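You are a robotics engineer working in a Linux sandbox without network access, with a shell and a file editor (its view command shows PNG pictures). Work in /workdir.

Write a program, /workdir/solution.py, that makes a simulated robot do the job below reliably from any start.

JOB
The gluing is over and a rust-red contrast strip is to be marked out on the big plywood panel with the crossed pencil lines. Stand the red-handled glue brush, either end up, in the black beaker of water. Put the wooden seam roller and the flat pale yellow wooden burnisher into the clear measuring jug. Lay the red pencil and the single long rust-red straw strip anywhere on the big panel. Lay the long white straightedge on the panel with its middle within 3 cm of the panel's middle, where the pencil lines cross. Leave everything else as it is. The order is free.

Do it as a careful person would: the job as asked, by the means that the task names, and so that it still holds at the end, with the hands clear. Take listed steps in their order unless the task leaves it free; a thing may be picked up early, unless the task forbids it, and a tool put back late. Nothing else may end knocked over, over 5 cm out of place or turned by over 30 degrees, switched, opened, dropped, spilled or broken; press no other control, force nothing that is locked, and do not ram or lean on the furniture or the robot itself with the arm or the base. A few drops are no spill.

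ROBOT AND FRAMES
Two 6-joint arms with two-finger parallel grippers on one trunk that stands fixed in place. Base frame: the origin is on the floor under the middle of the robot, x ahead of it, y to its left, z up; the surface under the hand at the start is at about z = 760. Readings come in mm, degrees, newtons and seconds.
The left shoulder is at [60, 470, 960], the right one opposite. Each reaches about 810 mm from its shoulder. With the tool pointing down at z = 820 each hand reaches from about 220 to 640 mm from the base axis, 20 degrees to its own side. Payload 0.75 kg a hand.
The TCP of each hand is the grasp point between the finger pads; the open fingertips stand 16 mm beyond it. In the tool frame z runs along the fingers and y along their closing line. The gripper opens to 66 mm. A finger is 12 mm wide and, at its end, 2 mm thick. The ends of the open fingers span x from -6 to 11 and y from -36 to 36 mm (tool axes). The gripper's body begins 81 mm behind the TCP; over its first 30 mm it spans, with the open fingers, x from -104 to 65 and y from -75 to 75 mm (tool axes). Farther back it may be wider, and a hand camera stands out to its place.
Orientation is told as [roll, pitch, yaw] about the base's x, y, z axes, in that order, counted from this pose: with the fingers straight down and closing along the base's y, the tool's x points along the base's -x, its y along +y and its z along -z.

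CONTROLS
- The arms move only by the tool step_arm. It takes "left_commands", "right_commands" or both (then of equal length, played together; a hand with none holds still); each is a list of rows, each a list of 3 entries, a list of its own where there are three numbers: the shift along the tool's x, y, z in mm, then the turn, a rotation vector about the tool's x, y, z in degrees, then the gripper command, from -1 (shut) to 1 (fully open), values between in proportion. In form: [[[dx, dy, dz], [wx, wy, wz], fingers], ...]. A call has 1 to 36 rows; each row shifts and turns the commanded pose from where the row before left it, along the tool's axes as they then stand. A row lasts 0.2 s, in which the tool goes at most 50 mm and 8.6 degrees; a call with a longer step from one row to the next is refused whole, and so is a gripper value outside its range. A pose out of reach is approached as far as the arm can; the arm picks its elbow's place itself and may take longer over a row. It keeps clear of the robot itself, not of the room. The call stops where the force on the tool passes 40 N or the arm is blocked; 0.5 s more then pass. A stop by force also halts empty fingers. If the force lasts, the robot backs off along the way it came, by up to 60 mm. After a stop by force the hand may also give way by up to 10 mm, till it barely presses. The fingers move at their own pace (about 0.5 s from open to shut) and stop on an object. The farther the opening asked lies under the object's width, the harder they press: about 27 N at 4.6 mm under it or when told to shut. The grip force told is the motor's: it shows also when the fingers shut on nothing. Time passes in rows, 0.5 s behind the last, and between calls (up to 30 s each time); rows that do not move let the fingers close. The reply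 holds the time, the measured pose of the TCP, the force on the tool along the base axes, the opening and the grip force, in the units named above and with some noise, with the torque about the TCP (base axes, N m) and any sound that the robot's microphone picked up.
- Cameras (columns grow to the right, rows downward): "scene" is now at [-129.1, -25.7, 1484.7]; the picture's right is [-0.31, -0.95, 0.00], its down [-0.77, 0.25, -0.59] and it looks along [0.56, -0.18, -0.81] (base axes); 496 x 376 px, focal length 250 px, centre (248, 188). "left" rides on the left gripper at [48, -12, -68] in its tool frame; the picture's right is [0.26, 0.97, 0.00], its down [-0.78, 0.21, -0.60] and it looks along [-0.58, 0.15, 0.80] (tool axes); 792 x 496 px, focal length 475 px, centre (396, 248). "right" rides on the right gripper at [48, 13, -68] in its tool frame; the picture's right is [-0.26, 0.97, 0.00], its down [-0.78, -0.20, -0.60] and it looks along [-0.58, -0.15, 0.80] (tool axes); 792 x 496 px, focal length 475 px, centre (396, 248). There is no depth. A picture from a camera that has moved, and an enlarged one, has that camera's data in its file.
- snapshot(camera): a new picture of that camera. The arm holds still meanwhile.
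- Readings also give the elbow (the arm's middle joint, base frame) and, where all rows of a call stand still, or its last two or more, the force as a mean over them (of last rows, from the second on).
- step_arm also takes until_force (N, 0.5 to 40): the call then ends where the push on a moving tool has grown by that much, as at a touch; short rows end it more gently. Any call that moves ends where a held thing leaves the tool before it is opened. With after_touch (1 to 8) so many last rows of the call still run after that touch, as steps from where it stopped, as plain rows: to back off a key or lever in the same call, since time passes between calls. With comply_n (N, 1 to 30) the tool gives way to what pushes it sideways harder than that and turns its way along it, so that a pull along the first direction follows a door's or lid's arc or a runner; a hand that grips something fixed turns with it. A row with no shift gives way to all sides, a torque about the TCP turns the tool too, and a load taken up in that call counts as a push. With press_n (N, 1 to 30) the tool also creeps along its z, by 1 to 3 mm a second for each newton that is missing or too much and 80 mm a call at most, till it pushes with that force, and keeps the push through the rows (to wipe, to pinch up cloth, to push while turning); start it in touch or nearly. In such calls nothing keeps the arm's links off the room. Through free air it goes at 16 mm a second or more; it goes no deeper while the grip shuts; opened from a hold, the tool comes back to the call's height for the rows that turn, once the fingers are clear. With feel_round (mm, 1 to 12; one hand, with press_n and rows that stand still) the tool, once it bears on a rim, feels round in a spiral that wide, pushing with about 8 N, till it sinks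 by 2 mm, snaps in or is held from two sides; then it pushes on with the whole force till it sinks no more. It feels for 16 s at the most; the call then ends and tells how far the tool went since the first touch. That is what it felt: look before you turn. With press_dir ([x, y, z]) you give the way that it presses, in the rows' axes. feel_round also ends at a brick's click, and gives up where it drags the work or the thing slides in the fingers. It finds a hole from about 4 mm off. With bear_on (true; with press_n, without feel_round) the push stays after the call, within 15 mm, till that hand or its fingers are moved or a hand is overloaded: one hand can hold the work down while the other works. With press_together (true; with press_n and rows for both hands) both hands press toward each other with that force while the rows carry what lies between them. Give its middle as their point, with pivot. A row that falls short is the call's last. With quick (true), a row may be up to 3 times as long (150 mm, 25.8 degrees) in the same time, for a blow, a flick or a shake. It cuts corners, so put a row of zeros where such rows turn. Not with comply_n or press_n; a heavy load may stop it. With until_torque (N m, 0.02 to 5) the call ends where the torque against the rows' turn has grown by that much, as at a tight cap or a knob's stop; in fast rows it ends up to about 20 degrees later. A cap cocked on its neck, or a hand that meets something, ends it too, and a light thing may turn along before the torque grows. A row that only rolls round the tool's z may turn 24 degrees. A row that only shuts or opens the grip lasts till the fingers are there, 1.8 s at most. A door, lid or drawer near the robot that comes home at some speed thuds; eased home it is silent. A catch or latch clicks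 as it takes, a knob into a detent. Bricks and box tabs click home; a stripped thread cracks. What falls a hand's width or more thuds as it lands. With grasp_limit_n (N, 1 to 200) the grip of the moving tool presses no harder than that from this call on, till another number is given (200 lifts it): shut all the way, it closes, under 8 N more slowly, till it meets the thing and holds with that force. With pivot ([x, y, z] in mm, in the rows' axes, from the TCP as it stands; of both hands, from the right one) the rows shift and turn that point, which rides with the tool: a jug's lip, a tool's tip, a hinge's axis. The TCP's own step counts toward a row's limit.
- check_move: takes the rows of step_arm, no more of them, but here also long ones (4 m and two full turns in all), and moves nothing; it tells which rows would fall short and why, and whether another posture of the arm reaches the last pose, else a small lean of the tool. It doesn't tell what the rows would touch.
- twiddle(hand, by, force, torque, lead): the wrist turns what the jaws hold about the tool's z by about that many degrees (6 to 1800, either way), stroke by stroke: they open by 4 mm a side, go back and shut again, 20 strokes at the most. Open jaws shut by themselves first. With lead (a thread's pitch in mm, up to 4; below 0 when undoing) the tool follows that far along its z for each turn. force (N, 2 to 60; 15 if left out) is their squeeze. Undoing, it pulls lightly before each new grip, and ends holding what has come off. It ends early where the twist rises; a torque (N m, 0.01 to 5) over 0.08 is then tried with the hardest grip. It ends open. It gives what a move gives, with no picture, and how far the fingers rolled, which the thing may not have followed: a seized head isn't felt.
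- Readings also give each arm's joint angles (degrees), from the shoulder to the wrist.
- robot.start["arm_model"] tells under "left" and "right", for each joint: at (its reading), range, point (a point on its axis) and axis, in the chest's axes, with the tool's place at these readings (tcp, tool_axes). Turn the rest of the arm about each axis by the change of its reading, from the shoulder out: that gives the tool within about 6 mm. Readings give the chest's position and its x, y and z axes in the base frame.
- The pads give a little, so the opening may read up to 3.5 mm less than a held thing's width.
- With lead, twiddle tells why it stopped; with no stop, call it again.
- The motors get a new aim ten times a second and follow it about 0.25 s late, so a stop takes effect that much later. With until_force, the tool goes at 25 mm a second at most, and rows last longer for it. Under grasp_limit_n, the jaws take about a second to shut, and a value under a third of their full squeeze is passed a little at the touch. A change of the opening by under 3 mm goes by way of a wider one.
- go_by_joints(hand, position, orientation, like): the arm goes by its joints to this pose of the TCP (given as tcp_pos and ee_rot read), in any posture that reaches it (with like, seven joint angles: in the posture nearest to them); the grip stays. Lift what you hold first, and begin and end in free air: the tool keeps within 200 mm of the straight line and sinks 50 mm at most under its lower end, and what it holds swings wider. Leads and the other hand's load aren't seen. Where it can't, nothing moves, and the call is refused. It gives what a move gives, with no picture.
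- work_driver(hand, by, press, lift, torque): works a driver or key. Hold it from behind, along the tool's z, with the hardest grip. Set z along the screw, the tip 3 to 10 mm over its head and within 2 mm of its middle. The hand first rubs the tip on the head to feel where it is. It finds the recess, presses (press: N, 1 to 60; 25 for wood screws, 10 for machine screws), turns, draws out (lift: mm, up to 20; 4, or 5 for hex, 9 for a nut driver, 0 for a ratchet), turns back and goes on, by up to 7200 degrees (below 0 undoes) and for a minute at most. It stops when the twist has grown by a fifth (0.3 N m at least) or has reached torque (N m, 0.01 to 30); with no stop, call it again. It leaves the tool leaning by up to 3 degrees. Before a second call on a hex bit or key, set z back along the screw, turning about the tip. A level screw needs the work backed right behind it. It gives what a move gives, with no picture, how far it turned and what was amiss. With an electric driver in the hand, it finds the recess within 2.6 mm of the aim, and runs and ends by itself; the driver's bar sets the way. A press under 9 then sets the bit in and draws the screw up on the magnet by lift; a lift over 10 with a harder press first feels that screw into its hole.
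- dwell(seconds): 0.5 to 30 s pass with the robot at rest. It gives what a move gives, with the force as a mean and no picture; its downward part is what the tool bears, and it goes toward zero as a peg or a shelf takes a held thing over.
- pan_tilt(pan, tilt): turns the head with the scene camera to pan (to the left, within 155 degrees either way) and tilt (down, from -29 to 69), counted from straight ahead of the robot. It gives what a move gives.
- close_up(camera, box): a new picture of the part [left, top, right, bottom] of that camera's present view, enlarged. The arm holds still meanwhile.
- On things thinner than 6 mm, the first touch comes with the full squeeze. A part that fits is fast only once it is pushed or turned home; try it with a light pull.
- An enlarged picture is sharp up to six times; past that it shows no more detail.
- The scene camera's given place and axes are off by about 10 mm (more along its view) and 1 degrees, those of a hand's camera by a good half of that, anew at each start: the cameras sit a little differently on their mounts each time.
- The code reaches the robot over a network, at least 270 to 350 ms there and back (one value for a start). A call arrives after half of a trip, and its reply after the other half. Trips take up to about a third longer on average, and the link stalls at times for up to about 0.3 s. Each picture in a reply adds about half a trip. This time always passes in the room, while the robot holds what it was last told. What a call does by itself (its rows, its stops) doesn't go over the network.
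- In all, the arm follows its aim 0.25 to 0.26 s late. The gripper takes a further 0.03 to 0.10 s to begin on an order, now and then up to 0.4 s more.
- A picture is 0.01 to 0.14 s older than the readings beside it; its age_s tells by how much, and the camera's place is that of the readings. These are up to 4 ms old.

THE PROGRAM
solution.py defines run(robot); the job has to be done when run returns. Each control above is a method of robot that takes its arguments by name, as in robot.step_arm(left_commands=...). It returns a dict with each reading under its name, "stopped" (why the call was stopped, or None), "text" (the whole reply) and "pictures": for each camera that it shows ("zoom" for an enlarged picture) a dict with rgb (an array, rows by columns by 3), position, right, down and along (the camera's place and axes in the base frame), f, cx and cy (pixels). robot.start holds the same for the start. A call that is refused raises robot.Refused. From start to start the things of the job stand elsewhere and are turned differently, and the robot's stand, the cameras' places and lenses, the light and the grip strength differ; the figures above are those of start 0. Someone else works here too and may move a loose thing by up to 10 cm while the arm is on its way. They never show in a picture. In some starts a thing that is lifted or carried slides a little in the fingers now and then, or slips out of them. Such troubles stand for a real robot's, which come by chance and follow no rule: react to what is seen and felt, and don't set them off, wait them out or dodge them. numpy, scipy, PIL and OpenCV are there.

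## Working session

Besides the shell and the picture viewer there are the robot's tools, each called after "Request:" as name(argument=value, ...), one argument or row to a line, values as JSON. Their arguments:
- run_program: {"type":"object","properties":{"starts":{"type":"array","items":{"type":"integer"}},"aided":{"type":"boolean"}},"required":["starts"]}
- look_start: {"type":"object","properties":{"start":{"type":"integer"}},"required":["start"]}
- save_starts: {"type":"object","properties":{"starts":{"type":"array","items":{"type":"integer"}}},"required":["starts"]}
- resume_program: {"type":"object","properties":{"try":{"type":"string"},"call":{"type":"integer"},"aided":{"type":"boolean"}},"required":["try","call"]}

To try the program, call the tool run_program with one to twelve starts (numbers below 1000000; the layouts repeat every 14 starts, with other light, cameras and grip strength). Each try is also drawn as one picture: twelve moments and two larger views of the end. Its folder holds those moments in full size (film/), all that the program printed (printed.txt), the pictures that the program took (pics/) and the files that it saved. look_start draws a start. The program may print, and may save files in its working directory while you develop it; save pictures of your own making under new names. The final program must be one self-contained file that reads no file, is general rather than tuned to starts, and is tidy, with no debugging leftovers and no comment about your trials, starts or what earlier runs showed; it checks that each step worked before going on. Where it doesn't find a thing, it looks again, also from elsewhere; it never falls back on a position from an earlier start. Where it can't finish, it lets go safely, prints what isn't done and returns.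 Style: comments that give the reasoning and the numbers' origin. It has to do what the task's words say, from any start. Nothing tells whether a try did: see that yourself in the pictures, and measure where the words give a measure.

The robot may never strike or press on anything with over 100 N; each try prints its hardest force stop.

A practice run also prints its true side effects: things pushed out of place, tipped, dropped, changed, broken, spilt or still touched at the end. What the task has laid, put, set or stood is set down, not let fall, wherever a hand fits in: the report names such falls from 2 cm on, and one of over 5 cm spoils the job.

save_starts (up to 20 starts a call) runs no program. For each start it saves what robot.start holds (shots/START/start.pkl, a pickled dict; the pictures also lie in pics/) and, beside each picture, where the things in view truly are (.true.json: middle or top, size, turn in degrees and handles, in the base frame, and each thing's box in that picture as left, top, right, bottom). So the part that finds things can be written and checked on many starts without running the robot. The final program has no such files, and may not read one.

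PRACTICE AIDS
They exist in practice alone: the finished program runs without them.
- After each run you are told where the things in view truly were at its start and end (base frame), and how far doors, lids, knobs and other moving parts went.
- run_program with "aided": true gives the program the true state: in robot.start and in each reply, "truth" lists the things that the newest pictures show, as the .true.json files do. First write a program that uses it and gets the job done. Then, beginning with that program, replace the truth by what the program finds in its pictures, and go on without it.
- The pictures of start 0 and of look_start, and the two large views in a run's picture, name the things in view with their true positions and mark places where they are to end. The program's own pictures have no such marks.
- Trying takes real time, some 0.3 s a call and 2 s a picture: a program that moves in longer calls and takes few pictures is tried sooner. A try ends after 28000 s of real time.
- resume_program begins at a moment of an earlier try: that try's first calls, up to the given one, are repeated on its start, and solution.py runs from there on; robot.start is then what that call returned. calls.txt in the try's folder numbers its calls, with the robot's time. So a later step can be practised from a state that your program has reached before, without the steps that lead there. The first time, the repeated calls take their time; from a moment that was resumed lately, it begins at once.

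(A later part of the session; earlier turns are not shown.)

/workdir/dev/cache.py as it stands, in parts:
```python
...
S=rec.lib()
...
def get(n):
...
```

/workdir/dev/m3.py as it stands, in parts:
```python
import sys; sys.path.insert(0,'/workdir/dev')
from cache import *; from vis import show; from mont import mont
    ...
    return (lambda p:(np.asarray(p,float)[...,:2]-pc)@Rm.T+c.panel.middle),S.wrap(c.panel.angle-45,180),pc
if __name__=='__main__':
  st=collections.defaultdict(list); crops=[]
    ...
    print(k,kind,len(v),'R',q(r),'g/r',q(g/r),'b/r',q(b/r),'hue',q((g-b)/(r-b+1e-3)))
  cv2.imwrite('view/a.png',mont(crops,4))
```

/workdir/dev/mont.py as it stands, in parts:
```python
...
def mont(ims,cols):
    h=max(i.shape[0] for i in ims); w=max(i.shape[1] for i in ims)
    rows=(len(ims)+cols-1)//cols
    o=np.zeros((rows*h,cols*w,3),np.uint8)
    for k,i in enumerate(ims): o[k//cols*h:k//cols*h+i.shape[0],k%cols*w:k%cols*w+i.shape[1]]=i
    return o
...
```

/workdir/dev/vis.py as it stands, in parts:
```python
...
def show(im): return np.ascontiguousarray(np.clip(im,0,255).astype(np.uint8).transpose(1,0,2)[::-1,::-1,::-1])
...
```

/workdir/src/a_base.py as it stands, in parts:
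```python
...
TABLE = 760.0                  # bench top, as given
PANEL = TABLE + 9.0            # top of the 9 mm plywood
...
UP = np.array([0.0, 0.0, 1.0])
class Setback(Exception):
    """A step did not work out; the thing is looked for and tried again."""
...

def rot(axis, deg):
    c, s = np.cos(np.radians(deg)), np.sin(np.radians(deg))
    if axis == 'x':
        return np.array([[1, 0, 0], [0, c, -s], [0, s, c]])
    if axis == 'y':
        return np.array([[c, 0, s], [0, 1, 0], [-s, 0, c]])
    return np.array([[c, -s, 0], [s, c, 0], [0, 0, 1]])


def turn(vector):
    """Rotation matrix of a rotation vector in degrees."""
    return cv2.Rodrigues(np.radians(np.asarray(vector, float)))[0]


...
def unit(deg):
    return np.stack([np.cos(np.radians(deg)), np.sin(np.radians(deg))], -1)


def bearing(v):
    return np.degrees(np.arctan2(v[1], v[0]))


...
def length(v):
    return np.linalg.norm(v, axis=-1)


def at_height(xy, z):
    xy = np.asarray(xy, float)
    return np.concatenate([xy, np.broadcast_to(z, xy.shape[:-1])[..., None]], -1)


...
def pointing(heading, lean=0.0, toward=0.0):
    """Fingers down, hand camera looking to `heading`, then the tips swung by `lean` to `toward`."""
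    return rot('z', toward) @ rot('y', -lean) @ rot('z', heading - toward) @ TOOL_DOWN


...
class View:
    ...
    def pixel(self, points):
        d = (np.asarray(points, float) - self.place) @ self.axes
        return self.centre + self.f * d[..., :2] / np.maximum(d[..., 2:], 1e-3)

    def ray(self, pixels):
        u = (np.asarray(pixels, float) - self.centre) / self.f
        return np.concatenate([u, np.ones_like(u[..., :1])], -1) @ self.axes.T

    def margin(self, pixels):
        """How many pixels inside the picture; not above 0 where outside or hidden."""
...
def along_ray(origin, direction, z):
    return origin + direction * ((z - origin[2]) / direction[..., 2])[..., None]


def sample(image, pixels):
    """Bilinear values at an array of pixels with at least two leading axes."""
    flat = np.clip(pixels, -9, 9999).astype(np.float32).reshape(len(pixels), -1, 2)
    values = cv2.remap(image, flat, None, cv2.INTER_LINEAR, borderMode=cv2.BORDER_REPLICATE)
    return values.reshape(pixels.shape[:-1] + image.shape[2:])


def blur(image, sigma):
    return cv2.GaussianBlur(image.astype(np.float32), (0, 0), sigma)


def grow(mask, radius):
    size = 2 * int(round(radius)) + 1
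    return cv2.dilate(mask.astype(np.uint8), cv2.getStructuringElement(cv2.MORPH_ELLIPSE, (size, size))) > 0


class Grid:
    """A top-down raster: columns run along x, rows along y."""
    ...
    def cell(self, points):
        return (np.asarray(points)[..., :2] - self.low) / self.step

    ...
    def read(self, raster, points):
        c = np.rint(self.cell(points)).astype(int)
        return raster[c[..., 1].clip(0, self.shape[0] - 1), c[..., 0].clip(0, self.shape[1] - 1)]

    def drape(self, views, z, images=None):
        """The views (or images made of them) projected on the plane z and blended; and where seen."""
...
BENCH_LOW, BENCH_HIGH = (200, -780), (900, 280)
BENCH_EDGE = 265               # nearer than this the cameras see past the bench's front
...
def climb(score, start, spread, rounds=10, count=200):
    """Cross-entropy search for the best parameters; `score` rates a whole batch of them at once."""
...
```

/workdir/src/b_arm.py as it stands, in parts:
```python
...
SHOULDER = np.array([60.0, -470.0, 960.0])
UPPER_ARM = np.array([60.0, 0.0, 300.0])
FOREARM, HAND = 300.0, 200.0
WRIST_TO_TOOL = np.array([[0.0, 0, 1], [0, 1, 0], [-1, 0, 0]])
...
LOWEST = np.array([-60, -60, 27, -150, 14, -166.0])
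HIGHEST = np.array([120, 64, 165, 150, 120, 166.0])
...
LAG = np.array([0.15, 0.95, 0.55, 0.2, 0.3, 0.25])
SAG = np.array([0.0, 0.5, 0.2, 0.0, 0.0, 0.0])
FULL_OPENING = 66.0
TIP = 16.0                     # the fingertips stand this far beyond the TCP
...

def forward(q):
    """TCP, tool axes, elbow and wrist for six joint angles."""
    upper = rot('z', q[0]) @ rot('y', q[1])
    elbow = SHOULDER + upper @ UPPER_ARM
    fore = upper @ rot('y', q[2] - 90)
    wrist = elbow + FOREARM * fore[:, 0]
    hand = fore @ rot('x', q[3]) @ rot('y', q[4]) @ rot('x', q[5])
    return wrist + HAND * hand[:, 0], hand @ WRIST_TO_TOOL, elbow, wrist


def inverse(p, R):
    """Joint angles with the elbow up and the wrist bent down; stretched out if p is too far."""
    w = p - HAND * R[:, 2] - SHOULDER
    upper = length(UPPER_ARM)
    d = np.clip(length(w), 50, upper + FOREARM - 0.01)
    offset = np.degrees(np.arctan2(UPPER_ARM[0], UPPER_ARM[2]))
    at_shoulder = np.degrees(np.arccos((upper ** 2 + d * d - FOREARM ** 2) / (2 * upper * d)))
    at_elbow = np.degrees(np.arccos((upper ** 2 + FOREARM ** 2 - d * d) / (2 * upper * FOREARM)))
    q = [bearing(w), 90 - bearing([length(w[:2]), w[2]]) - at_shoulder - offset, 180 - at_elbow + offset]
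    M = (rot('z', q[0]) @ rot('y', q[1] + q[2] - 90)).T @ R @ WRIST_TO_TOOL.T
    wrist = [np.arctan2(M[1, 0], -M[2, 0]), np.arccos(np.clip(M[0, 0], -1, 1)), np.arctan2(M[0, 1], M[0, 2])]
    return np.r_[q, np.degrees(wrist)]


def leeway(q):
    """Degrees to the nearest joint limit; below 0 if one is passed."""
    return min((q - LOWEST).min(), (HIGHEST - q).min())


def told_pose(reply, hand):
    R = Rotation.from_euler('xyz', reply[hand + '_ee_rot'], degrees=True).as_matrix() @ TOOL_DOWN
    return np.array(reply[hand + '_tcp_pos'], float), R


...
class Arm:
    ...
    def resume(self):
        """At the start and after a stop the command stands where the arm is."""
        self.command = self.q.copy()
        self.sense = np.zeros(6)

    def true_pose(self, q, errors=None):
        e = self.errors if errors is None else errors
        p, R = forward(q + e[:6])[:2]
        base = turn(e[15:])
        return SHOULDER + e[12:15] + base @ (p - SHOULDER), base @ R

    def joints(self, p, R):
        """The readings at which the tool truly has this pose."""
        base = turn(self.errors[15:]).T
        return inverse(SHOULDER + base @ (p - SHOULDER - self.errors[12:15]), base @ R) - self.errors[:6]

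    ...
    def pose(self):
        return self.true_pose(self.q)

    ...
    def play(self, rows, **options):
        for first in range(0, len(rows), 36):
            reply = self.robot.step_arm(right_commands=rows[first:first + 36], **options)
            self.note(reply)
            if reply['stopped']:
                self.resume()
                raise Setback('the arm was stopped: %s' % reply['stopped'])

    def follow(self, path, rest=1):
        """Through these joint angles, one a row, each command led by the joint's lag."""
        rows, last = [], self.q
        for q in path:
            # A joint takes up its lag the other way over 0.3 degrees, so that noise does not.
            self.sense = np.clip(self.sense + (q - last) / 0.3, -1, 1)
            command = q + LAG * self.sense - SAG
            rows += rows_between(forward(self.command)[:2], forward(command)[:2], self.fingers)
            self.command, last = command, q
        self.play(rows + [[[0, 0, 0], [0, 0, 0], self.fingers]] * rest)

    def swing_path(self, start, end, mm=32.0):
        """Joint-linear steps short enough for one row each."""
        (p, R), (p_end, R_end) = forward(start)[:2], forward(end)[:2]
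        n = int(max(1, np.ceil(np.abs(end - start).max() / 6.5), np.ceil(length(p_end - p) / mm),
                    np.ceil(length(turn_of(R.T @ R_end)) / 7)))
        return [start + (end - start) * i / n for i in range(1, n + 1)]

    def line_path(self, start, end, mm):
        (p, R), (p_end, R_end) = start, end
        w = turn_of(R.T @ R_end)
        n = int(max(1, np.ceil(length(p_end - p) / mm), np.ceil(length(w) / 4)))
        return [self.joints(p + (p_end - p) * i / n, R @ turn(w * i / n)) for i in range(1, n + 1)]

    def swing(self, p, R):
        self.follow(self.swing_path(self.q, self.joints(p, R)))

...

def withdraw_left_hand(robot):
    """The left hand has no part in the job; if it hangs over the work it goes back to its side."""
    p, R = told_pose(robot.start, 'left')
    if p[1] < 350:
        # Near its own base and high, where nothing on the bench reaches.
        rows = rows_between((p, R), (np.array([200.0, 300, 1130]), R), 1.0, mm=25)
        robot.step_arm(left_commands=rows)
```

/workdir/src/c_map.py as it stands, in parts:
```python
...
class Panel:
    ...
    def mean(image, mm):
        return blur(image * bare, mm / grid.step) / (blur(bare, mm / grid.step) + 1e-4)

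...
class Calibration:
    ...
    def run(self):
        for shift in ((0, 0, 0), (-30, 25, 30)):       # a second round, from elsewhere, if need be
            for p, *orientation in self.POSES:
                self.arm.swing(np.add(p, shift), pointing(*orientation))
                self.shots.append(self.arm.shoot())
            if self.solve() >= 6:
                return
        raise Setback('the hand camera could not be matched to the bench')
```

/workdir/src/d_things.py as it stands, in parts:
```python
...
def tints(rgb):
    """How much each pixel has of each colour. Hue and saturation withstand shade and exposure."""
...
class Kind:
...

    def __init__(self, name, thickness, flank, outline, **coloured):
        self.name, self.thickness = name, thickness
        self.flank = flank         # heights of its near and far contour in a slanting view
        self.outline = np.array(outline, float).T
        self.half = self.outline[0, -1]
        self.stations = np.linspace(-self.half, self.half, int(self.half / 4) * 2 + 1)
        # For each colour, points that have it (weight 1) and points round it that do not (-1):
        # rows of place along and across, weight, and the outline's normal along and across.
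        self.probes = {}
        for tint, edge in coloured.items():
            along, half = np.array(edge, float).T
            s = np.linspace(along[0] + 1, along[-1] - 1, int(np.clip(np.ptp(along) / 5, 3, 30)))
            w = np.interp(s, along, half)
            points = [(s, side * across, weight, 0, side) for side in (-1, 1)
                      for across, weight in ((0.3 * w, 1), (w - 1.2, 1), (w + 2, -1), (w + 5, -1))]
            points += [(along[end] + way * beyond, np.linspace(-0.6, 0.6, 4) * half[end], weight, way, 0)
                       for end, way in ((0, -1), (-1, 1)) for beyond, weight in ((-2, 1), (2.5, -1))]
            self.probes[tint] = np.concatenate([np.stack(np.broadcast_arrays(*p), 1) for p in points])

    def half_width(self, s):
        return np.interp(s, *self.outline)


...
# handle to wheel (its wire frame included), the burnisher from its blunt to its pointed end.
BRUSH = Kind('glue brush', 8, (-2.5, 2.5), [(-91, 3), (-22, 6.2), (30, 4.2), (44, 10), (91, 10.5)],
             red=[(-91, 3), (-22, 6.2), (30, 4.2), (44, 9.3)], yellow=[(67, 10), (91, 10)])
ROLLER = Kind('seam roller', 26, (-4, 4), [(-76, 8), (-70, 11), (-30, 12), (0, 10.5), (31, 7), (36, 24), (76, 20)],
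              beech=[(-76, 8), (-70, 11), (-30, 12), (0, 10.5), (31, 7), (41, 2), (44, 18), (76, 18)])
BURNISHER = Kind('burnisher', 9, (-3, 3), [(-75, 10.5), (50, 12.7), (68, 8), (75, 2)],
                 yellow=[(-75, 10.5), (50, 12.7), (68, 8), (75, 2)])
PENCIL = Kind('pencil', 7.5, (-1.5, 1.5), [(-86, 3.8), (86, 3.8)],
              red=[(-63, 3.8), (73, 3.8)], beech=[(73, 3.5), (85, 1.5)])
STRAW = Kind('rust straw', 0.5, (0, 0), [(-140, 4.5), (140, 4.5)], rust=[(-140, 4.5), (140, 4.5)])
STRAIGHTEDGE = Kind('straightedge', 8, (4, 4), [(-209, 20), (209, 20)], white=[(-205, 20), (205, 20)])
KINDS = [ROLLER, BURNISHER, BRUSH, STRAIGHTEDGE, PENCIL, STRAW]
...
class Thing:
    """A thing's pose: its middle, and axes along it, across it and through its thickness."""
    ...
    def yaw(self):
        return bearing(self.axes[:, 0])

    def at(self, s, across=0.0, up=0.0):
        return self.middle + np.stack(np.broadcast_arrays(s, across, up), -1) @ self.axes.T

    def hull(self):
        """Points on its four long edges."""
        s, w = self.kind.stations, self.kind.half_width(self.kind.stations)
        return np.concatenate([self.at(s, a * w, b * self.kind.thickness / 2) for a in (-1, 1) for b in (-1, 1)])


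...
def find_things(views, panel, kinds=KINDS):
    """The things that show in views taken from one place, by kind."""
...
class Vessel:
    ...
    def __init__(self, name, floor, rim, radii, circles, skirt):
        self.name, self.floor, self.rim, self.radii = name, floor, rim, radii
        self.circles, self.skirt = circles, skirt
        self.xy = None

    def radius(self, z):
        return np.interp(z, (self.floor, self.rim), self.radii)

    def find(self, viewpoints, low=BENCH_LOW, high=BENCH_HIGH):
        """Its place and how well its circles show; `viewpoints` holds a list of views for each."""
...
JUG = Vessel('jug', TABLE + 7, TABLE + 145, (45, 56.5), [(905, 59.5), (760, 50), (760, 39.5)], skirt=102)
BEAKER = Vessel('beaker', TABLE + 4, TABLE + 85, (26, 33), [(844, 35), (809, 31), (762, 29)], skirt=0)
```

```bash
cd /workdir && python3 - <<'E'
s=open('src/a_base.py').read()
a=s.index('def rot(axis'); b=s.index('def turn(vector')
s=s[:a]+'''# Most of these take one value or a whole batch, so that plans can be tried by the hundred.

def rot(axis, deg):
    i = 'xyz'.index(axis)
    j, k = (i + 1) % 3, (i + 2) % 3
    R = np.zeros(np.shape(deg) + (3, 3))
    R[..., i, i] = 1
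    R[..., j, j] = R[..., k, k] = np.cos(np.radians(deg))
    R[..., k, j] = np.sin(np.radians(deg))
    R[..., j, k] = -R[..., k, j]
    return R


def back(R):
    return np.swapaxes(R, -1, -2)


def turned(R, v):
    return (R @ np.asarray(v)[..., None])[..., 0]


def spread_out(p, R, points):
    """Points given in the frame (p, R), in the outer frame."""
    return p[..., None, :] + points @ back(R)


def xyz(x, y, z):
    return np.stack(np.broadcast_arrays(x, y, z), -1).astype(float)


'''+s[b:]
s=s.replace("np.arctan2(v[1], v[0])","np.arctan2(v[..., 1], v[..., 0])")
s+='''

def search(score, low, high, count=3000, restarts=4):
    """The best parameters within bounds: a scatter of tries, then a climb from the best few."""
    low, high = np.array(low, float), np.array(high, float)
    tries = np.random.default_rng(1).uniform(low, high, (count, len(low)))
    scores = np.concatenate([score(batch) for batch in np.array_split(tries, count // 250)])

    def bounded(x):
        inside = x.clip(low, high)
        return score(inside) - (np.abs(x - inside) / (high - low + 1e-9)).sum(1)

    tops = np.array([climb(bounded, x, 0.07 * (high - low), 12, 100).clip(low, high)
                     for x in tries[np.argsort(-scores)[:restarts]]])
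    return tops[np.argmax(score(tops))]
'''
open('src/a_base.py','w').write(s)

s=open('src/b_arm.py').read()
a=s.index('def forward(q)'); b=s.index('def told_pose')
s=s[:a]+'''def forward(q):
    """TCP, tool axes, elbow and wrist for six joint angles."""
    q = np.moveaxis(q, -1, 0)
    upper = rot('z', q[0]) @ rot('y', q[1])
    elbow = SHOULDER + upper @ UPPER_ARM
    fore = upper @ rot('y', q[2] - 90)
    wrist = elbow + FOREARM * fore[..., 0]
    hand = fore @ rot('x', q[3]) @ rot('y', q[4]) @ rot('x', q[5])
    return wrist + HAND * hand[..., 0], hand @ WRIST_TO_TOOL, elbow, wrist


def inverse(p, R):
    """Joint angles with the elbow up and the wrist bent down."""
    w = p - HAND * R[..., 2] - SHOULDER
    upper = length(UPPER_ARM)
    d = np.clip(length(w), 50, upper + FOREARM - 0.01)
    offset = np.degrees(np.arctan2(UPPER_ARM[0], UPPER_ARM[2]))
    at_shoulder = np.degrees(np.arccos((upper ** 2 + d * d - FOREARM ** 2) / (2 * upper * d)))
    at_elbow = np.degrees(np.arccos((upper ** 2 + FOREARM ** 2 - d * d) / (2 * upper * FOREARM)))
    q = [bearing(w), np.degrees(np.arccos(w[..., 2] / length(w))) - at_shoulder - offset, 180 - at_elbow + offset]
    M = back(rot('z', q[0]) @ rot('y', q[1] + q[2] - 90)) @ R @ WRIST_TO_TOOL.T
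    wrist = [np.arctan2(M[..., 1, 0], -M[..., 2, 0]), np.arccos(M[..., 0, 0].clip(-1, 1)),
             np.arctan2(M[..., 0, 1], M[..., 0, 2])]
    q[2] = q[2] - 0.2 * np.maximum(length(w) - d, 0)      # the farther out of reach, the farther past its limit
    return np.stack(q + list(np.degrees(wrist)), -1)


def leeway(q):
    """Degrees to the nearest joint limit; below 0 if one is passed."""
    return np.minimum(q - LOWEST, HIGHEST - q).min(-1)


'''+s[b:]
s=s.replace("return SHOULDER + e[12:15] + base @ (p - SHOULDER), base @ R","return SHOULDER + e[12:15] + (p - SHOULDER) @ base.T, base @ R")
s=s.replace("""        base = turn(self.errors[15:]).T
        return inverse(SHOULDER + base @ (p - SHOULDER - self.errors[12:15]), base @ R) - self.errors[:6]""","""        base = turn(self.errors[15:])
        return inverse(SHOULDER + (p - SHOULDER - self.errors[12:15]) @ base, base.T @ R) - self.errors[:6]""")
s=s.replace("""        self.sense = np.zeros(6)
""","""        self.sense = np.zeros(6)       # which way each joint last moved
        self.trim = np.zeros(6)        # what LAG and SAG miss in the present posture
""")
s=s.replace("command = q + LAG * self.sense - SAG\n","command = q + LAG * self.sense - SAG + self.trim\n")
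a=s.index('    def swing(self'); b=s.index('def withdraw_left')
s=s[:a]+'''    def swing(self, *stations):
        """Briskly through free air, by way of these joint angles."""
        self.trim = np.zeros(6)
        stations = (self.q,) + stations
        self.follow([q for a, b in zip(stations, stations[1:]) for q in self.swing_path(a, b)], rest=2)

    def slide(self, p, R, mm=12.0, free=True):
        """Slowly along a straight line; returns by how much the TCP misses its aim.

        Where nothing is touched (`free`), the miss is friction, and the next move makes up for it.
        """
        path = self.line_path(self.pose, (p, R), mm)
        self.follow(path, rest=2)
        if free:
            self.trim = (self.trim + path[-1] - self.q).clip(-1.2, 1.2)
        return self.pose[0] - p

    def grip(self, opening, **options):
        self.fingers = float(np.clip(2 * opening / FULL_OPENING - 1, -1, 1))
        self.play([[[0, 0, 0], [0, 0, 0], self.fingers]] * 2, **options)


'''+s[b:]
open('src/b_arm.py','w').write(s)
s=open('src/c_map.py').read()
s=s.replace("self.arm.swing(np.add(p, shift), pointing(*orientation))","self.arm.swing(self.arm.joints(np.add(p, shift), pointing(*orientation)))")
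open('src/c_map.py','w').write(s)

s=open('src/d_things.py').read()
s=s.replace("""        return self.middle + np.stack(np.broadcast_arrays(s, across, up), -1) @ self.axes.T
""","""        return spread_out(self.middle, self.axes, xyz(s, across, up))
""")
s=s.replace("""        return bearing(self.axes[:, 0])""","""        return bearing(self.axes[..., 0])""")
s=s.replace("""for a in (-1, 1) for b in (-1, 1)])
""","""for a in (-1, 1) for b in (-1, 1)], -2)
""")
s=s.replace("""    def __init__(self, name, thickness, flank, outline, **coloured):
        self.name, self.thickness = name, thickness
""","""    def __init__(self, name, thickness, flank, hold, outline, **coloured):
        self.name, self.thickness = name, thickness
        self.hold = hold           # the stretch along it that is good to grip
""")
for k,v in {"8, (-2.5, 2.5), ":"(-70, 25)","26, (-4, 4), ":"(-62, 22)","9, (-3, 3), ":"(-62, 50)","7.5, (-1.5, 1.5), ":"(-45, 45)","0.5, (0, 0), ":"(-25, 25)","8, (4, 4), ":"(-60, 60)"}.items():
    assert k in s; s=s.replace(k,k+v+", ")
open('src/d_things.py','w').write(s)
E
cat > src/e_space.py <<'E'

# ---------------------------------------------------------------- what is in the way

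def backdrop(view, panel):
    """Pixels that show the bare dark bench, and those that show bare plywood."""
    r, g, b = blur(view.rgb, 0.8).transpose(2, 0, 1)
    top = np.maximum(r, b)
    bench = (top < 125) & (np.abs(r - b) < 0.25 * top + 8)
    pixels = np.stack(np.indices(r.shape)[::-1], -1)
    on_panel = panel.inset(along_ray(view.place, view.ray(pixels), PANEL)) > -12
    plywood = on_panel & (r - b > 0.05 * r) & (g - b < 0.135 * (r + 60)) & (r - g < 0.3 * r + 10)
    return bench, plywood


def find_clutter(views, hand_views, panel, things, vessels):
    """Points on everything else that stands or lies on the bench.

    Whatever is neither bench, plywood nor a known thing is taken to be as high as all the
    pictures allow: a place is free once any camera sees the bare bench through it.
    """
    grid = Grid((BENCH_EDGE + 30, BENCH_LOW[1]), BENCH_HIGH, 3)
    floor = panel.floor(grid.xy)
    masks = []
    for view in views:
        mask = (~np.logical_or(*backdrop(view, panel))).astype(np.uint8)
        for thing in things:
            for piece in np.array_split(thing.hull().reshape(4, -1, 3), 4, axis=1):
                outline = cv2.convexHull(np.rint(view.pixel(piece.reshape(-1, 3))).astype(np.int32))
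                cv2.fillConvexPoly(mask, outline, 0)
                cv2.polylines(mask, [outline], True, 0, 11)
        masks.append(mask)
    taken = grid.drape(views, floor, masks)[0][..., 0] > 0.5
    for vessel in vessels:
        taken &= length(grid.xy - vessel.xy) > vessel.radii[1] + 8
    taken = ndimage.binary_opening(taken, np.ones((2, 1))) | ndimage.binary_opening(taken, np.ones((1, 2)))
    judges = list(zip(views, masks)) + [(view, grow(~np.logical_or(*backdrop(view, panel)), 2)) for view in hand_views]
    layers = []
    for height in np.arange(1, 260, 6):
        layers.append(taken.copy())
        points = at_height(grid.xy[taken], floor[taken] + height + 6)
        stays = np.ones(len(points), bool)
        for view, mask in judges:
            pixels = view.pixel(points)
            seen = view.margin(pixels) > 2
            stays[seen] &= mask[tuple(np.rint(pixels[seen]).astype(int).T[::-1])] > 0
        taken[taken] = stays
    solid = np.array(layers)
    level, row, column = np.nonzero(solid & ~ndimage.binary_erosion(solid, border_value=1))
    return thin_out(at_height(grid.xy[row, column], floor[row, column] + 1 + 6 * level), 7)


def thin_out(points, spacing):
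    return points[np.unique(np.floor(points / spacing), axis=0, return_index=True)[1]]


def vessel_points(vessel):
    rings = [(z, vessel.radius(z) + 1.5) for z in vessel.rim - np.array([0, 10, 25, 45, 65, 80])]
    rings += [(z, vessel.radius(z) + 1.5) for z in np.arange(TABLE + 3, vessel.rim - 85, 20)]
    if vessel.skirt:
        rings += [(vessel.rim - 12, 78), (vessel.rim - 18, vessel.skirt - 5), (vessel.rim - 50, vessel.skirt)]
    return np.concatenate([at_height(vessel.xy + r * unit(np.arange(0, 360, 8)), z) for z, r in rings])


def find_contents(vessel, views):
    """Points in and above a vessel that every view shows in the colour of wood or red paint."""
    z, x, y = np.mgrid[vessel.floor + 2:vessel.floor + 185:4, -92:93:4, -92:93:4]
    inside = np.hypot(x, y) < vessel.radius(z) + 0.7 * np.maximum(z - vessel.rim, 0) * (vessel is BEAKER)
    points = xyz(x + vessel.xy[0], y + vessel.xy[1], z)[inside]
    shown, denied = np.zeros(len(points), int), np.zeros(len(points), bool)
    for view in views:
        colours = tints(view.rgb)
        coloured = colours['red'] if vessel is BEAKER else colours['beech'] + colours['yellow']
        pixels = view.pixel(points)
        seen, match = view.margin(pixels) > 2, sample(coloured, pixels[None])[0] > 0.3
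        shown += seen & match
        denied |= seen & ~match
    return points[(shown >= 2) & ~denied]


# The hand as boxes (lowest and highest corner, tool axes), measured in the pictures and within
# the given bounds: the fingers' rail, the hand camera, the second camera's housing, the wrist.
HAND_BOXES = np.array([[(-32, -75, -115), (32, 75, -81)], [(25, 0, -110), (70, 30, -66)],
                       [(-104, -25, -160), (-30, 25, -97)], [(-33, -33, -235), (33, 33, -115)]], float)
HAND_CORNERS = np.array([[box[i, 0], box[j, 1], box[k, 2]] for box in HAND_BOXES for i, j, k in np.ndindex(2, 2, 2)])
FAR = 40.0                     # more room than this makes no difference


def fingertips(opening):
    """Corners of the fingers' ends, which are 12 wide and stand 2.5 off the tool's axis."""
    return np.stack([xyz(x, side * (opening / 2 + 1.5), TIP) for x in (-3.5, 8.5) for side in (-1, 1)], -2)


class Space:
    """Tells how much room, in mm, batches of poses leave to a cloud of obstacle points."""

    def __init__(self, arm, panel, points):
        self.arm, self.panel, self.points = arm, panel, points

    def around(self, place, radius):
        """The same space, with only what is near; this makes searches quick."""
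        return Space(self.arm, self.panel, self.points[length(self.points[:, :2] - place[:2]) < radius])

    def seen_from(self, p, R):
        return back(R).astype(np.float32) @ (self.points.T - p[..., None]).astype(np.float32)

    def hand_room(self, p, R, inner, outer):
        """For the hand with its fingers anywhere between two openings; the tips may touch the floor."""
        x, y, z = np.moveaxis(self.seen_from(p, R), -2, 0)
        inner, outer = np.float32(inner)[..., None] / 2, np.float32(outer)[..., None] / 2
        flare = np.clip((TIP - z) / 71, 0, 1)      # to 44 wide and 33 thick, 71 above the tip
        room = np.maximum.reduce([np.abs(x - 2.5 * (1 - flare)) - 6.5 - 15.5 * flare, inner - np.abs(y),
                                  np.abs(y) - outer - 3 - 30 * flare, z - TIP, -81 - z])
        for low, high in HAND_BOXES.tolist():
            room = np.minimum(room, np.maximum.reduce([np.abs(v - (a + b) / 2) - (b - a) / 2
                                                       for v, a, b in zip((x, y, z), low, high)]))
        corners = spread_out(p, R, HAND_CORNERS)
        return np.minimum(room.min(-1, initial=FAR), (corners[..., 2] - self.panel.floor(corners)).min(-1) - 4)

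    def arm_room(self, q):
        """For the forearm, 38 in radius, and for the joints' ranges (a degree counting as 3 mm)."""
        elbow, wrist = forward(q + self.arm.errors[:6])[2:]
        tall = self.points[self.points[:, 2] > TABLE + 70][::3] - self.arm.errors[12:15]
        room = 3 * leeway(q) + 6
        for share in (0, 0.15, 0.3, 0.5):
            place = wrist + share * (elbow - wrist)
            room = np.minimum(room, length(tall - place[..., None, :]).min(-1, initial=99) - 42)
        return np.minimum(room, FAR)

    def thing_room(self, thing):
        s, across, up = np.moveaxis(self.seen_from(thing.middle, thing.axes), -2, 0)
        kind = thing.kind
        return np.maximum.reduce([np.abs(s) - kind.half, np.abs(across) - kind.half_width(s),
                                  np.abs(up) - kind.thickness / 2]).min(-1, initial=FAR)

    def route(self, goal, grasp=None):
        """Joint stations from where the arm is to `goal`, as direct as leaves room."""
        arm = self.arm
        start = arm.q

        def room_at(q):
            p, R = arm.true_pose(q)
            room = np.minimum(self.hand_room(p, R, 0, arm.opening), self.arm_room(q) + 15)
            lows = spread_out(p, R, fingertips(arm.opening))
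            if grasp:
                load = grasp.load(p, R)
                room, lows = np.minimum(room, self.thing_room(load)), np.concatenate([lows, load.hull()], -2)
            return np.minimum(room, lows[..., 2].min(-1) - PANEL)

        def raised(q, rise, draw):
            p, R = arm.true_pose(q)
            return arm.joints(p + rise * UP + draw * at_height(unit(bearing(SHOULDER - p)), 0), R)

        choices = [[]]
        for rise in (50, 100, 160, 230):
            for draw in (0, rise / 2):
                first, middle, last = (raised(q, rise, draw) for q in (start, (start + goal) / 2, goal))
                choices += [[middle], [first], [last], [first, last], [first, middle, last]]
        needed = min(25, room_at(np.array([start, goal])).min() - 3)
        best = (-np.inf, None)
        for vias in choices:
            stations = [start] + vias + [goal]
            path = np.array([q for a, b in zip(stations, stations[1:]) for q in arm.swing_path(a, b, 15)])
            room = room_at(path).min()
            if room >= needed:
                return stations[1:]
            best = max(best, (room, stations[1:]), key=lambda pair: pair[0])
        if best[0] < 5:
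            raise Setback('there is no free way for the arm')
        return best[1]
E
cat > src/f_plan.py <<'E'

# ---------------------------------------------------------------- plans

SLACK = 8.0                    # between each open finger and the thing, on the way down
LET_GO = 4.0                   # and when letting go
HOVER = 45.0                   # height above a grasp or a laying place from which the hand comes straight down
ENOUGH, LEAST = 10.0, 3.0      # room that plans strive for, and the least they accept (the hand is true to 2 mm)


class Grasp:
    """The fingers across a thing at `s` along it, their tips leaning by `lean` toward its far end."""

    def __init__(self, thing, s, lean, flip, panel):
        self.kind, self.settings = thing.kind, (s, lean, flip)
        self.width = 2 * np.maximum(self.kind.half_width(s - 6), self.kind.half_width(s + 6))
        self.opening = np.minimum(self.width + 2 * SLACK, FULL_OPENING)
        # The tool's axes and TCP in the thing's frame. The tips go down past its underside as far
        # as the floor lets them, but stay 1.5 mm above that, so as to leave any straw there alone.
        self.axes = pointing(180 * (np.asarray(flip) > 0), lean, 0)
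        depth = min(self.kind.thickness / 2 + 3, 11)
        self.place = xyz(s, 0, 6 * np.abs(np.sin(np.radians(lean))) - depth) - self.axes @ [2.5, 0, TIP]
        tips = spread_out(*self.tool(thing), np.concatenate([fingertips(self.width), fingertips(self.opening)], -2))
        floor = np.where(panel.inset(tips) > -4, PANEL, TABLE)
        rise = np.maximum(floor + 1.5 - tips[..., 2], 0).max(-1)
        self.place = self.place + rise[..., None] * UP
        self.bite = depth - rise + self.kind.thickness / 2      # how far the tips reach below its top

    def tool(self, thing):
        return thing.middle + turned(thing.axes, self.place), thing.axes @ self.axes

    def load(self, p, R):
        axes = R @ back(self.axes)
        return Thing(self.kind, p - turned(axes, self.place), axes)

    def room(self, space, thing, opening, rise=HOVER):
        """For hand and arm at this grasp of the thing, and on the way straight up from it."""
        p, R = self.tool(thing)
        rooms = [space.hand_room(p + z * UP, R, self.width, opening) for z in (0, 20)]
        rooms += [space.arm_room(space.arm.joints(p + z * UP, R)) for z in (0, rise)]
        return np.minimum.reduce(rooms)

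    def picking_room(self, space, thing):
        bite = ENOUGH + 3 * (self.bite - 0.75 * self.kind.thickness + 1.5)
        return np.minimum(self.room(space, thing, self.opening), bite)


def merit(*rooms):
    """The tightest spot decides; the others count a little, so that the search can make headway."""
    rooms = np.minimum(np.broadcast_arrays(*rooms), ENOUGH + 4)
    return np.minimum(rooms.min(0), ENOUGH) + 0.2 * rooms.mean(0)


class Plan:
    def __init__(self, thing, grasp, goal, room):
        self.thing, self.grasp, self.goal, self.room = thing, grasp, goal, room


def plan_laying(space, thing, middle=None, then=None):
    """To a free place on the panel, or to `middle`; there the grasp settings `then` must be possible."""
    kind, panel = thing.kind, space.panel
    here, there = space.around(thing.middle, 270), space.around(panel.middle, 330)
    reach = 0 if middle is not None else 170
    middle = panel.middle if middle is None else middle

    def build(x):
        s, lean, flip, dx, dy, yaw = x.T
        grasp = Grasp(thing, s, lean, flip, panel)
        goal = Thing(kind, xyz(middle[0] + dx, middle[1] + dy, PANEL + kind.thickness / 2), rot('z', thing.yaw + yaw))
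        # A laid thing is given more room than the hand, as it may shift when it is let go.
        inset, free = panel.inset(goal.hull()).min(-1), there.thing_room(goal)
        rooms = [grasp.picking_room(here, thing), grasp.room(there, goal, grasp.width + 2 * LET_GO), free / 2]
        if reach:
            rooms.append(inset / 2)
        if then:
            rooms += [Grasp(goal, np.full(np.shape(s), then[0]), np.full(np.shape(s), then[1]), side, panel)
                      .picking_room(there, goal) for side in (-1, 1)][:1]
        # Near the middle and upright is the firmest grasp; a short carry is the safest.
        cost = 0.05 * np.abs(s) + (0.12 if kind is STRAW else 0.03) * np.abs(lean) + 0.004 * np.abs(yaw)
        cost += 0.003 * length(goal.middle - thing.middle) + 0.02 * (np.maximum(-inset, 0) + FAR - free)
        return Plan(thing, grasp, goal, np.minimum.reduce(np.broadcast_arrays(*rooms))), merit(*rooms) - cost

    x = search(lambda x: build(x)[1], [kind.hold[0], -40, -1, -reach, -reach, -180],
               [kind.hold[1], 40, 1, reach, reach, 180], count=6000 if reach else 1500)
    return build(x)[0]


def standing(kind, vessel, down, tilt, toward, spin, foot, aside, gap):
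    """A thing with its `down` end (1 or -1) `gap` above the vessel's floor and its top tilted `toward`."""
    axes = rot('z', toward) @ rot('y', tilt) @ rot('z', spin) @ rot('y', 90 * down)
    lowest = Thing(kind, np.zeros(3), axes).hull()[..., 2].min(-1)
    middle = turned(rot('z', toward), xyz(foot, aside, 0)) - (kind.half * down)[..., None] * axes[..., 0]
    return Thing(kind, at_height(vessel.xy + middle[..., :2], vessel.floor + gap - lowest), axes)


def plan_standing(space, thing, vessel):
    """Into a vessel: down to its floor and leaning close to its wall, so that it has no way to fall."""
    kind, panel = thing.kind, space.panel
    here, there = space.around(thing.middle, 270), space.around(vessel.xy, 190)
    there = Space(space.arm, panel, there.points[there.points[:, 2] > vessel.floor + 15])
    contents = Space(space.arm, panel, vessel.contents)

    def build(x):
        s, lean, flip, down, tilt, toward, spin, foot, aside, gap = x.T
        down = np.where(down > 0, 1, -1)
        grasp = Grasp(thing, s, lean * down, flip, panel)
        goal = standing(kind, vessel, down, tilt, toward, spin, foot, aside, gap)
        hull = goal.hull()
        wall = np.where(hull[..., 2] < vessel.rim + 3,
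                        vessel.radius(hull[..., 2]) - length(hull[..., :2] - vessel.xy), FAR)
        beside = [contents.thing_room(Thing(kind, goal.middle + z * UP, goal.axes)) for z in (0, 25, 55, 90)]
        rooms = [grasp.picking_room(here, thing), wall.min(-1) + 2, np.minimum.reduce(beside),
                 grasp.room(there, goal, grasp.width + 2 * LET_GO, vessel.rim - vessel.floor + 20)]
        topple = np.where(hull[..., 2] > vessel.rim - 50, wall, FAR).min(-1)
        cost = 0.3 * gap + 0.1 * topple + 0.03 * np.abs(lean)
        if kind is BRUSH:          # bristles down it is steadiest, and the glue on them gets soaked
            cost += 3 * (down < 0)
        if kind is BURNISHER:      # it leans steadily on its flat side only
            cost += 3 * np.abs(np.sin(np.radians(spin)))
        if vessel is JUG and not len(vessel.contents):      # a steep first thing leaves half the floor free
            cost += 0.12 * np.maximum(5 - foot, 0)
        return Plan(thing, grasp, goal, np.minimum.reduce(rooms)), merit(*rooms) - cost

    r = vessel.radii[0]
    x = search(lambda x: build(x)[1], [kind.hold[0], -10, -1, -1, 10, -180, -60, -r + 8, 12 - r, 0],
               [kind.hold[1], 40, 1, 1, 30, 180, 60, 0.4 * r, r - 12, 12], count=6000, restarts=6)
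    plan = build(x)[0]
    plan.x = x
    return plan
E
sed -i 's/        self.xy = None/        self.xy, self.contents = None, np.zeros((0, 3))/' src/d_things.py
cat > dev/p1.py <<'E'
import sys,time; sys.path.insert(0,'/workdir/dev')
from m3 import *
np.set_printoptions(precision=0,suppress=True,linewidth=170)
def world(n):
    c=get(n); c.F=S.find_things(c.views,c.panel)
    for V in (S.JUG,S.BEAKER): V.xy=V.find([c.views])[0]; V.contents=np.zeros((0,3))
    t=time.time(); c.cl=S.find_clutter(c.views,c.hand,c.panel,c.F.values(),(S.JUG,S.BEAKER)); c.t=time.time()-t
    return c
def space(c,skip): return S.Space(c.arm,c.panel,np.concatenate([c.cl,S.vessel_points(S.JUG),S.vessel_points(S.BEAKER)]+[S.thin_out(t.hull(),5) for k,t in c.F.items() if k not in skip]))
if __name__=='__main__':
  ims=[]
  for n in map(int,sys.argv[1:]):
    c=world(n); print(n,len(c.cl),c.t)
    g=S.Grid((260,-720),(860,200),1.0); m=g.drape(c.views,S.PANEL)[0]*.6
    for p in c.cl[np.argsort(c.cl[:,2])]:
        h=p[2]-c.panel.floor(p); col=(0,255,255) if h<4 else cv2.applyColorMap(np.uint8([[min(255,60+h*1.3)]]),cv2.COLORMAP_JET)[0,0][::-1].tolist()
        cv2.circle(m,tuple(g.cell(p).astype(int)),2,col,-1)
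    ims.append(show(m))
  cv2.imwrite('view/a.png',mont(ims,2))
E
python3 dev/p1.py 14 22 25 35
```

```text
14 5885 0.8411884307861328
22 6125 0.7075893878936768
25 7359 0.7857496738433838
35 6205 0.8431057929992676
```

View /workdir/view/a.png

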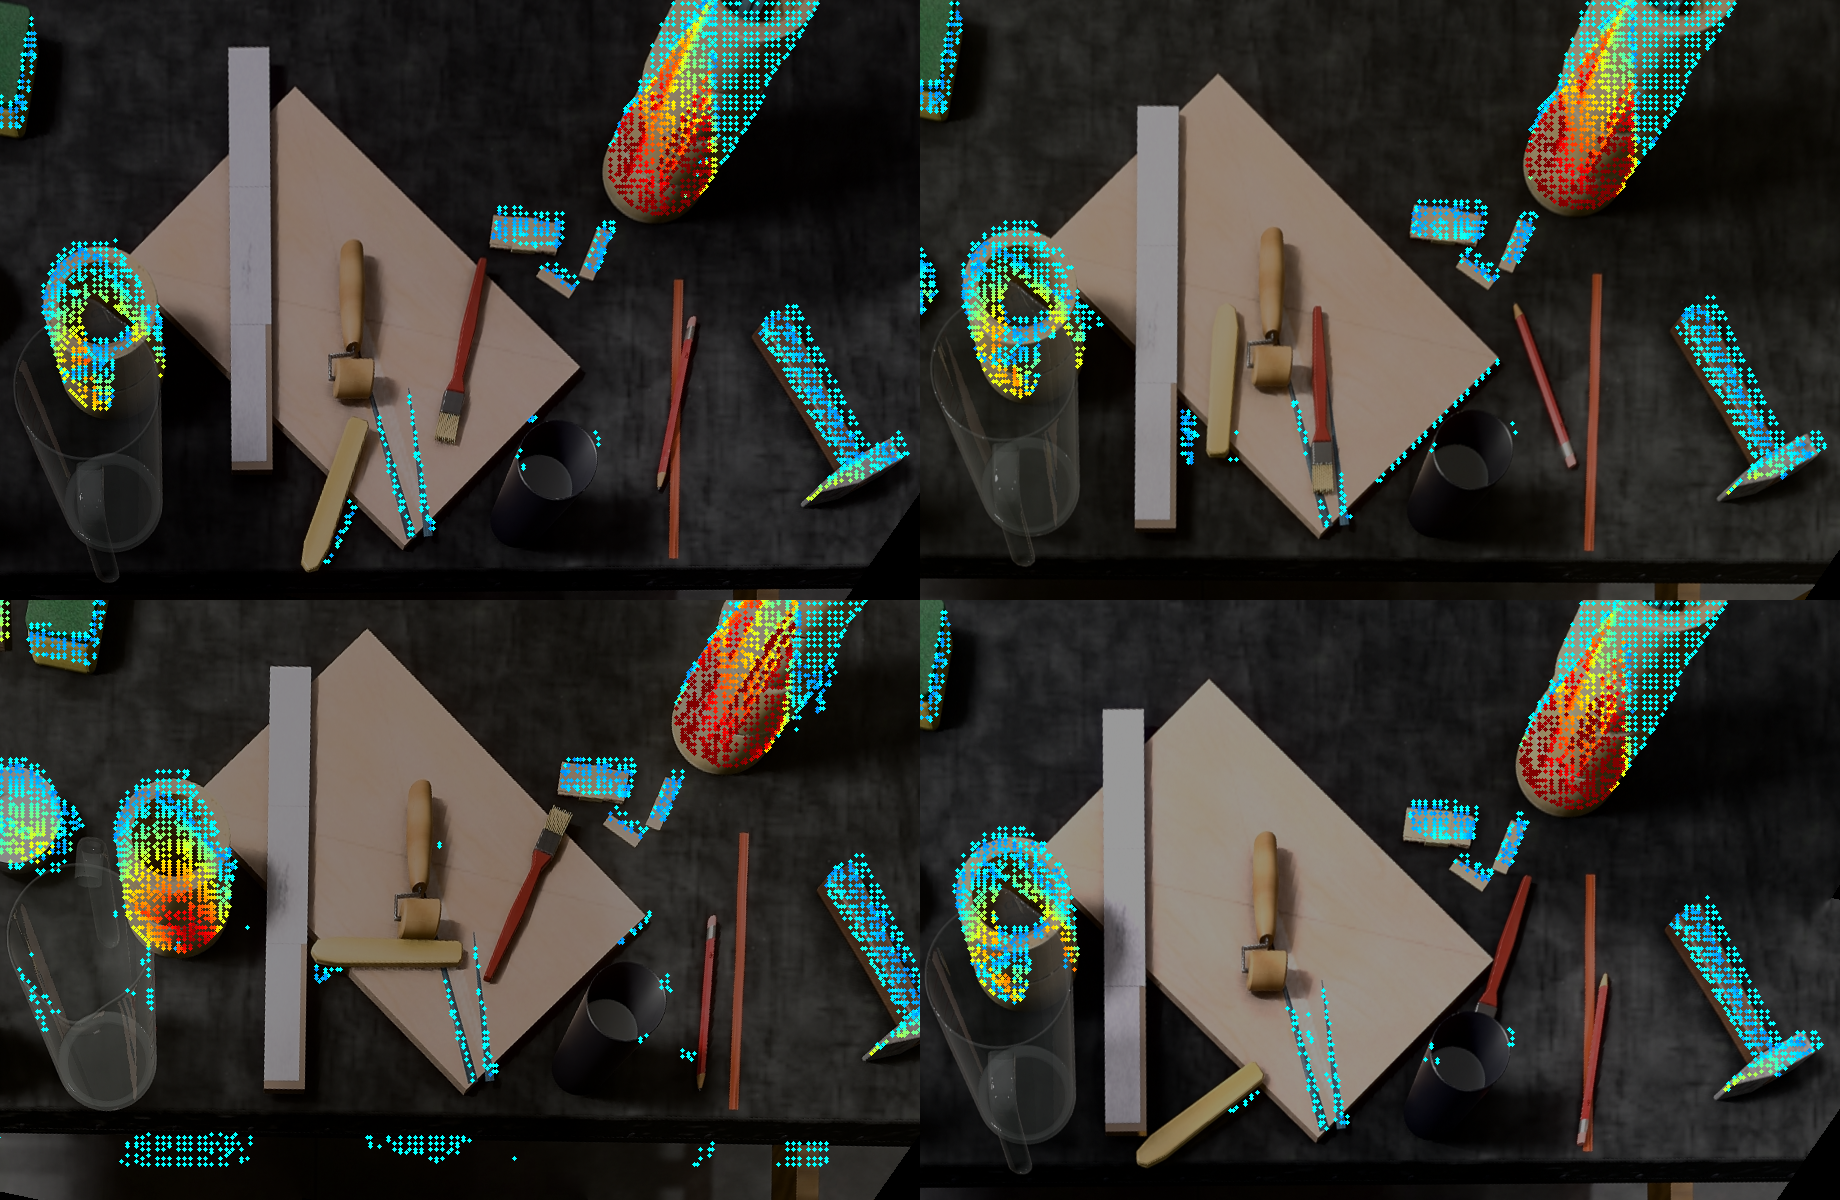

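```bash
cd /workdir && python3 - <<'E'
s=open('src/e_space.py').read()
s=s.replace("""    top = np.maximum(r, b)
    bench = (top < 125) & (np.abs(r - b) < 0.25 * top + 8)
""","""    top = np.maximum(r, b)
    cast = np.median(((r - b) / (top + 1))[top < max(100, np.percentile(top, 20))])
    bench = (top < 45) | (top < 125) & (np.abs(r - b - cast * top) < 0.1 * top + 6)
""")
s=s.replace("""    solid = np.array(layers)
""","""    # Deep shade on a tall thing passes for bench and eats into it; such bites are filled again.
    solid = np.array(layers)
    for layer in solid[4:]:
        count, labels = cv2.connectedComponents(grow(layer, 3).astype(np.uint8))
        for label in range(1, count):
            outline = cv2.convexHull(cv2.findNonZero(((labels == label) & layer).astype(np.uint8)))
            cv2.fillConvexPoly(layer.view(np.uint8), outline, 1)
    solid = np.logical_or.accumulate(solid[::-1])[::-1]
""")
open('src/e_space.py','w').write(s)
s=open('dev/p1.py').read()
s=s.replace("ims.append(show(m))","ims.append(show(m)[150:,:700])").replace("mont(ims,2)","cv2.resize(mont(ims,3),None,fx=.75,fy=.75,interpolation=cv2.INTER_AREA)")
open('dev/p1.py','w').write(s)
E
python3 dev/p1.py 14 22 25 35 38 18
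```

```text
14 4951 0.7580423355102539
22 5612 1.1280412673950195
25 7370 1.115541696548462
35 5340 0.8249778747558594
38 7584 0.8765947818756104
18 4940 0.8176705837249756
```

View /workdir/view/a.png

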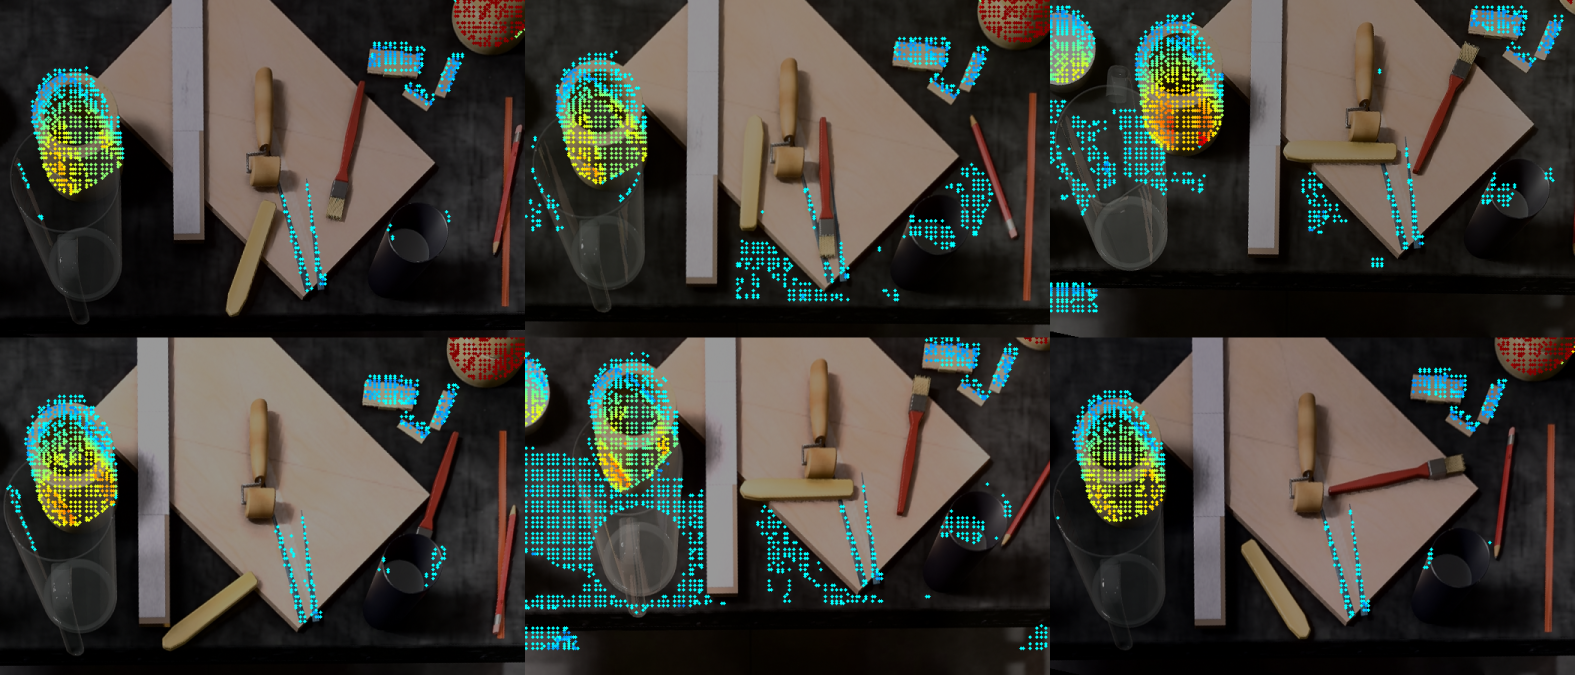

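```bash
cd /workdir && python3 - <<'E'
s=open('src/e_space.py').read()
a=s.index('def backdrop'); b=s.index('def thin_out')
s=s[:a]+'''def foreground(view, panel):
    """Pixels that show neither the bare dark bench nor bare plywood."""
    r, g, b = blur(view.rgb, 0.8).transpose(2, 0, 1)
    top = np.maximum(r, b)
    inset = panel.inset(along_ray(view.place, view.ray(np.stack(np.indices(r.shape)[::-1], -1)), PANEL))
    bench = (inset < 8) & ((top < 45) | (top < 125) & (np.abs(r - b) < 0.25 * top + 8))
    plywood = (inset > -12) & (r - b > 0.05 * r) & (g - b < 0.135 * (r + 60)) & (r - g < 0.3 * r + 10)
    return ~(bench | plywood)


def find_clutter(views, hand_views, panel, things, vessels):
    """Points on everything else that stands or lies on the bench.

    Such things fill all the space that the pictures leave them: a place is free once any
    camera sees bare bench or plywood through it.
    """
    masks = []
    for view in views:
        mask = foreground(view, panel).astype(np.uint8)
        for thing in things:
            for piece in np.array_split(thing.hull().reshape(4, -1, 3), 4, axis=1):
                outline = cv2.convexHull(np.rint(view.pixel(piece.reshape(-1, 3))).astype(np.int32))
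                cv2.fillConvexPoly(mask, outline, 0)
                cv2.polylines(mask, [outline], True, 0, 11)
        masks.append(mask)
    hand_masks = [grow(foreground(view, panel), 1) for view in hand_views]
    grid = Grid((BENCH_EDGE + 30, BENCH_LOW[1]), BENCH_HIGH, 3)
    floor = panel.floor(grid.xy)
    eye = views[0].place
    # The scene camera's masks, laid on the bench once, serve for every height.
    wide = Grid(grid.low, (1300, 500), 3)
    wide = Grid((grid.low[0], -1100), (1300, 500), 3)
    shade = wide.drape(views, TABLE, masks)[0][..., 0] > 0.5
    open_floor = np.all([length(grid.xy - vessel.xy) > vessel.radii[1] + 8 for vessel in vessels], 0)
    layers = []
    for height in np.arange(1, 260, 6):
        points = at_height(grid.xy, floor + height)
        layer = wide.read(shade, along_ray(eye, points - eye, TABLE)) & open_floor
        points = points[layer]
        agree, deny = np.zeros(len(points), int), np.zeros(len(points), bool)
        for view, mask in zip(hand_views, hand_masks):
            pixels = view.pixel(points)
            seen = view.margin(pixels) > 2
            shown = mask[tuple(np.rint(pixels[seen]).astype(int).T[::-1])]
            agree[seen] += shown
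            deny[seen] |= ~shown
        if not layers:         # strips of straw are too narrow for all views to agree on them
            layer[layer] = ~deny | (panel.inset(points) > 3)
        else:                  # a place that few views have seen needs something under it
            layer[layer] = ~deny & (layers[-1][layer] | (agree >= 3) & (height < 100))
        layers.append(ndimage.binary_opening(layer, np.ones((2, 2 if layers else 1))))
    solid = np.logical_or.accumulate(layers[::-1])[::-1]
    level, row, column = np.nonzero(solid & ~ndimage.binary_erosion(solid))
    return thin_out(at_height(grid.xy[row, column], floor[row, column] + 1 + 6 * level), 7)


'''.replace("    wide = Grid(grid.low, (1300, 500), 3)\n","")+s[b:]
open('src/e_space.py','w').write(s)
E
python3 dev/p1.py 14 22 25 35 38 18
```

```text
14 5385 1.2643299102783203
22 5198 1.3147461414337158
25 6380 1.011265516281128
35 5808 0.9502420425415039
38 5372 0.9442942142486572
18 5594 0.9339447021484375
```

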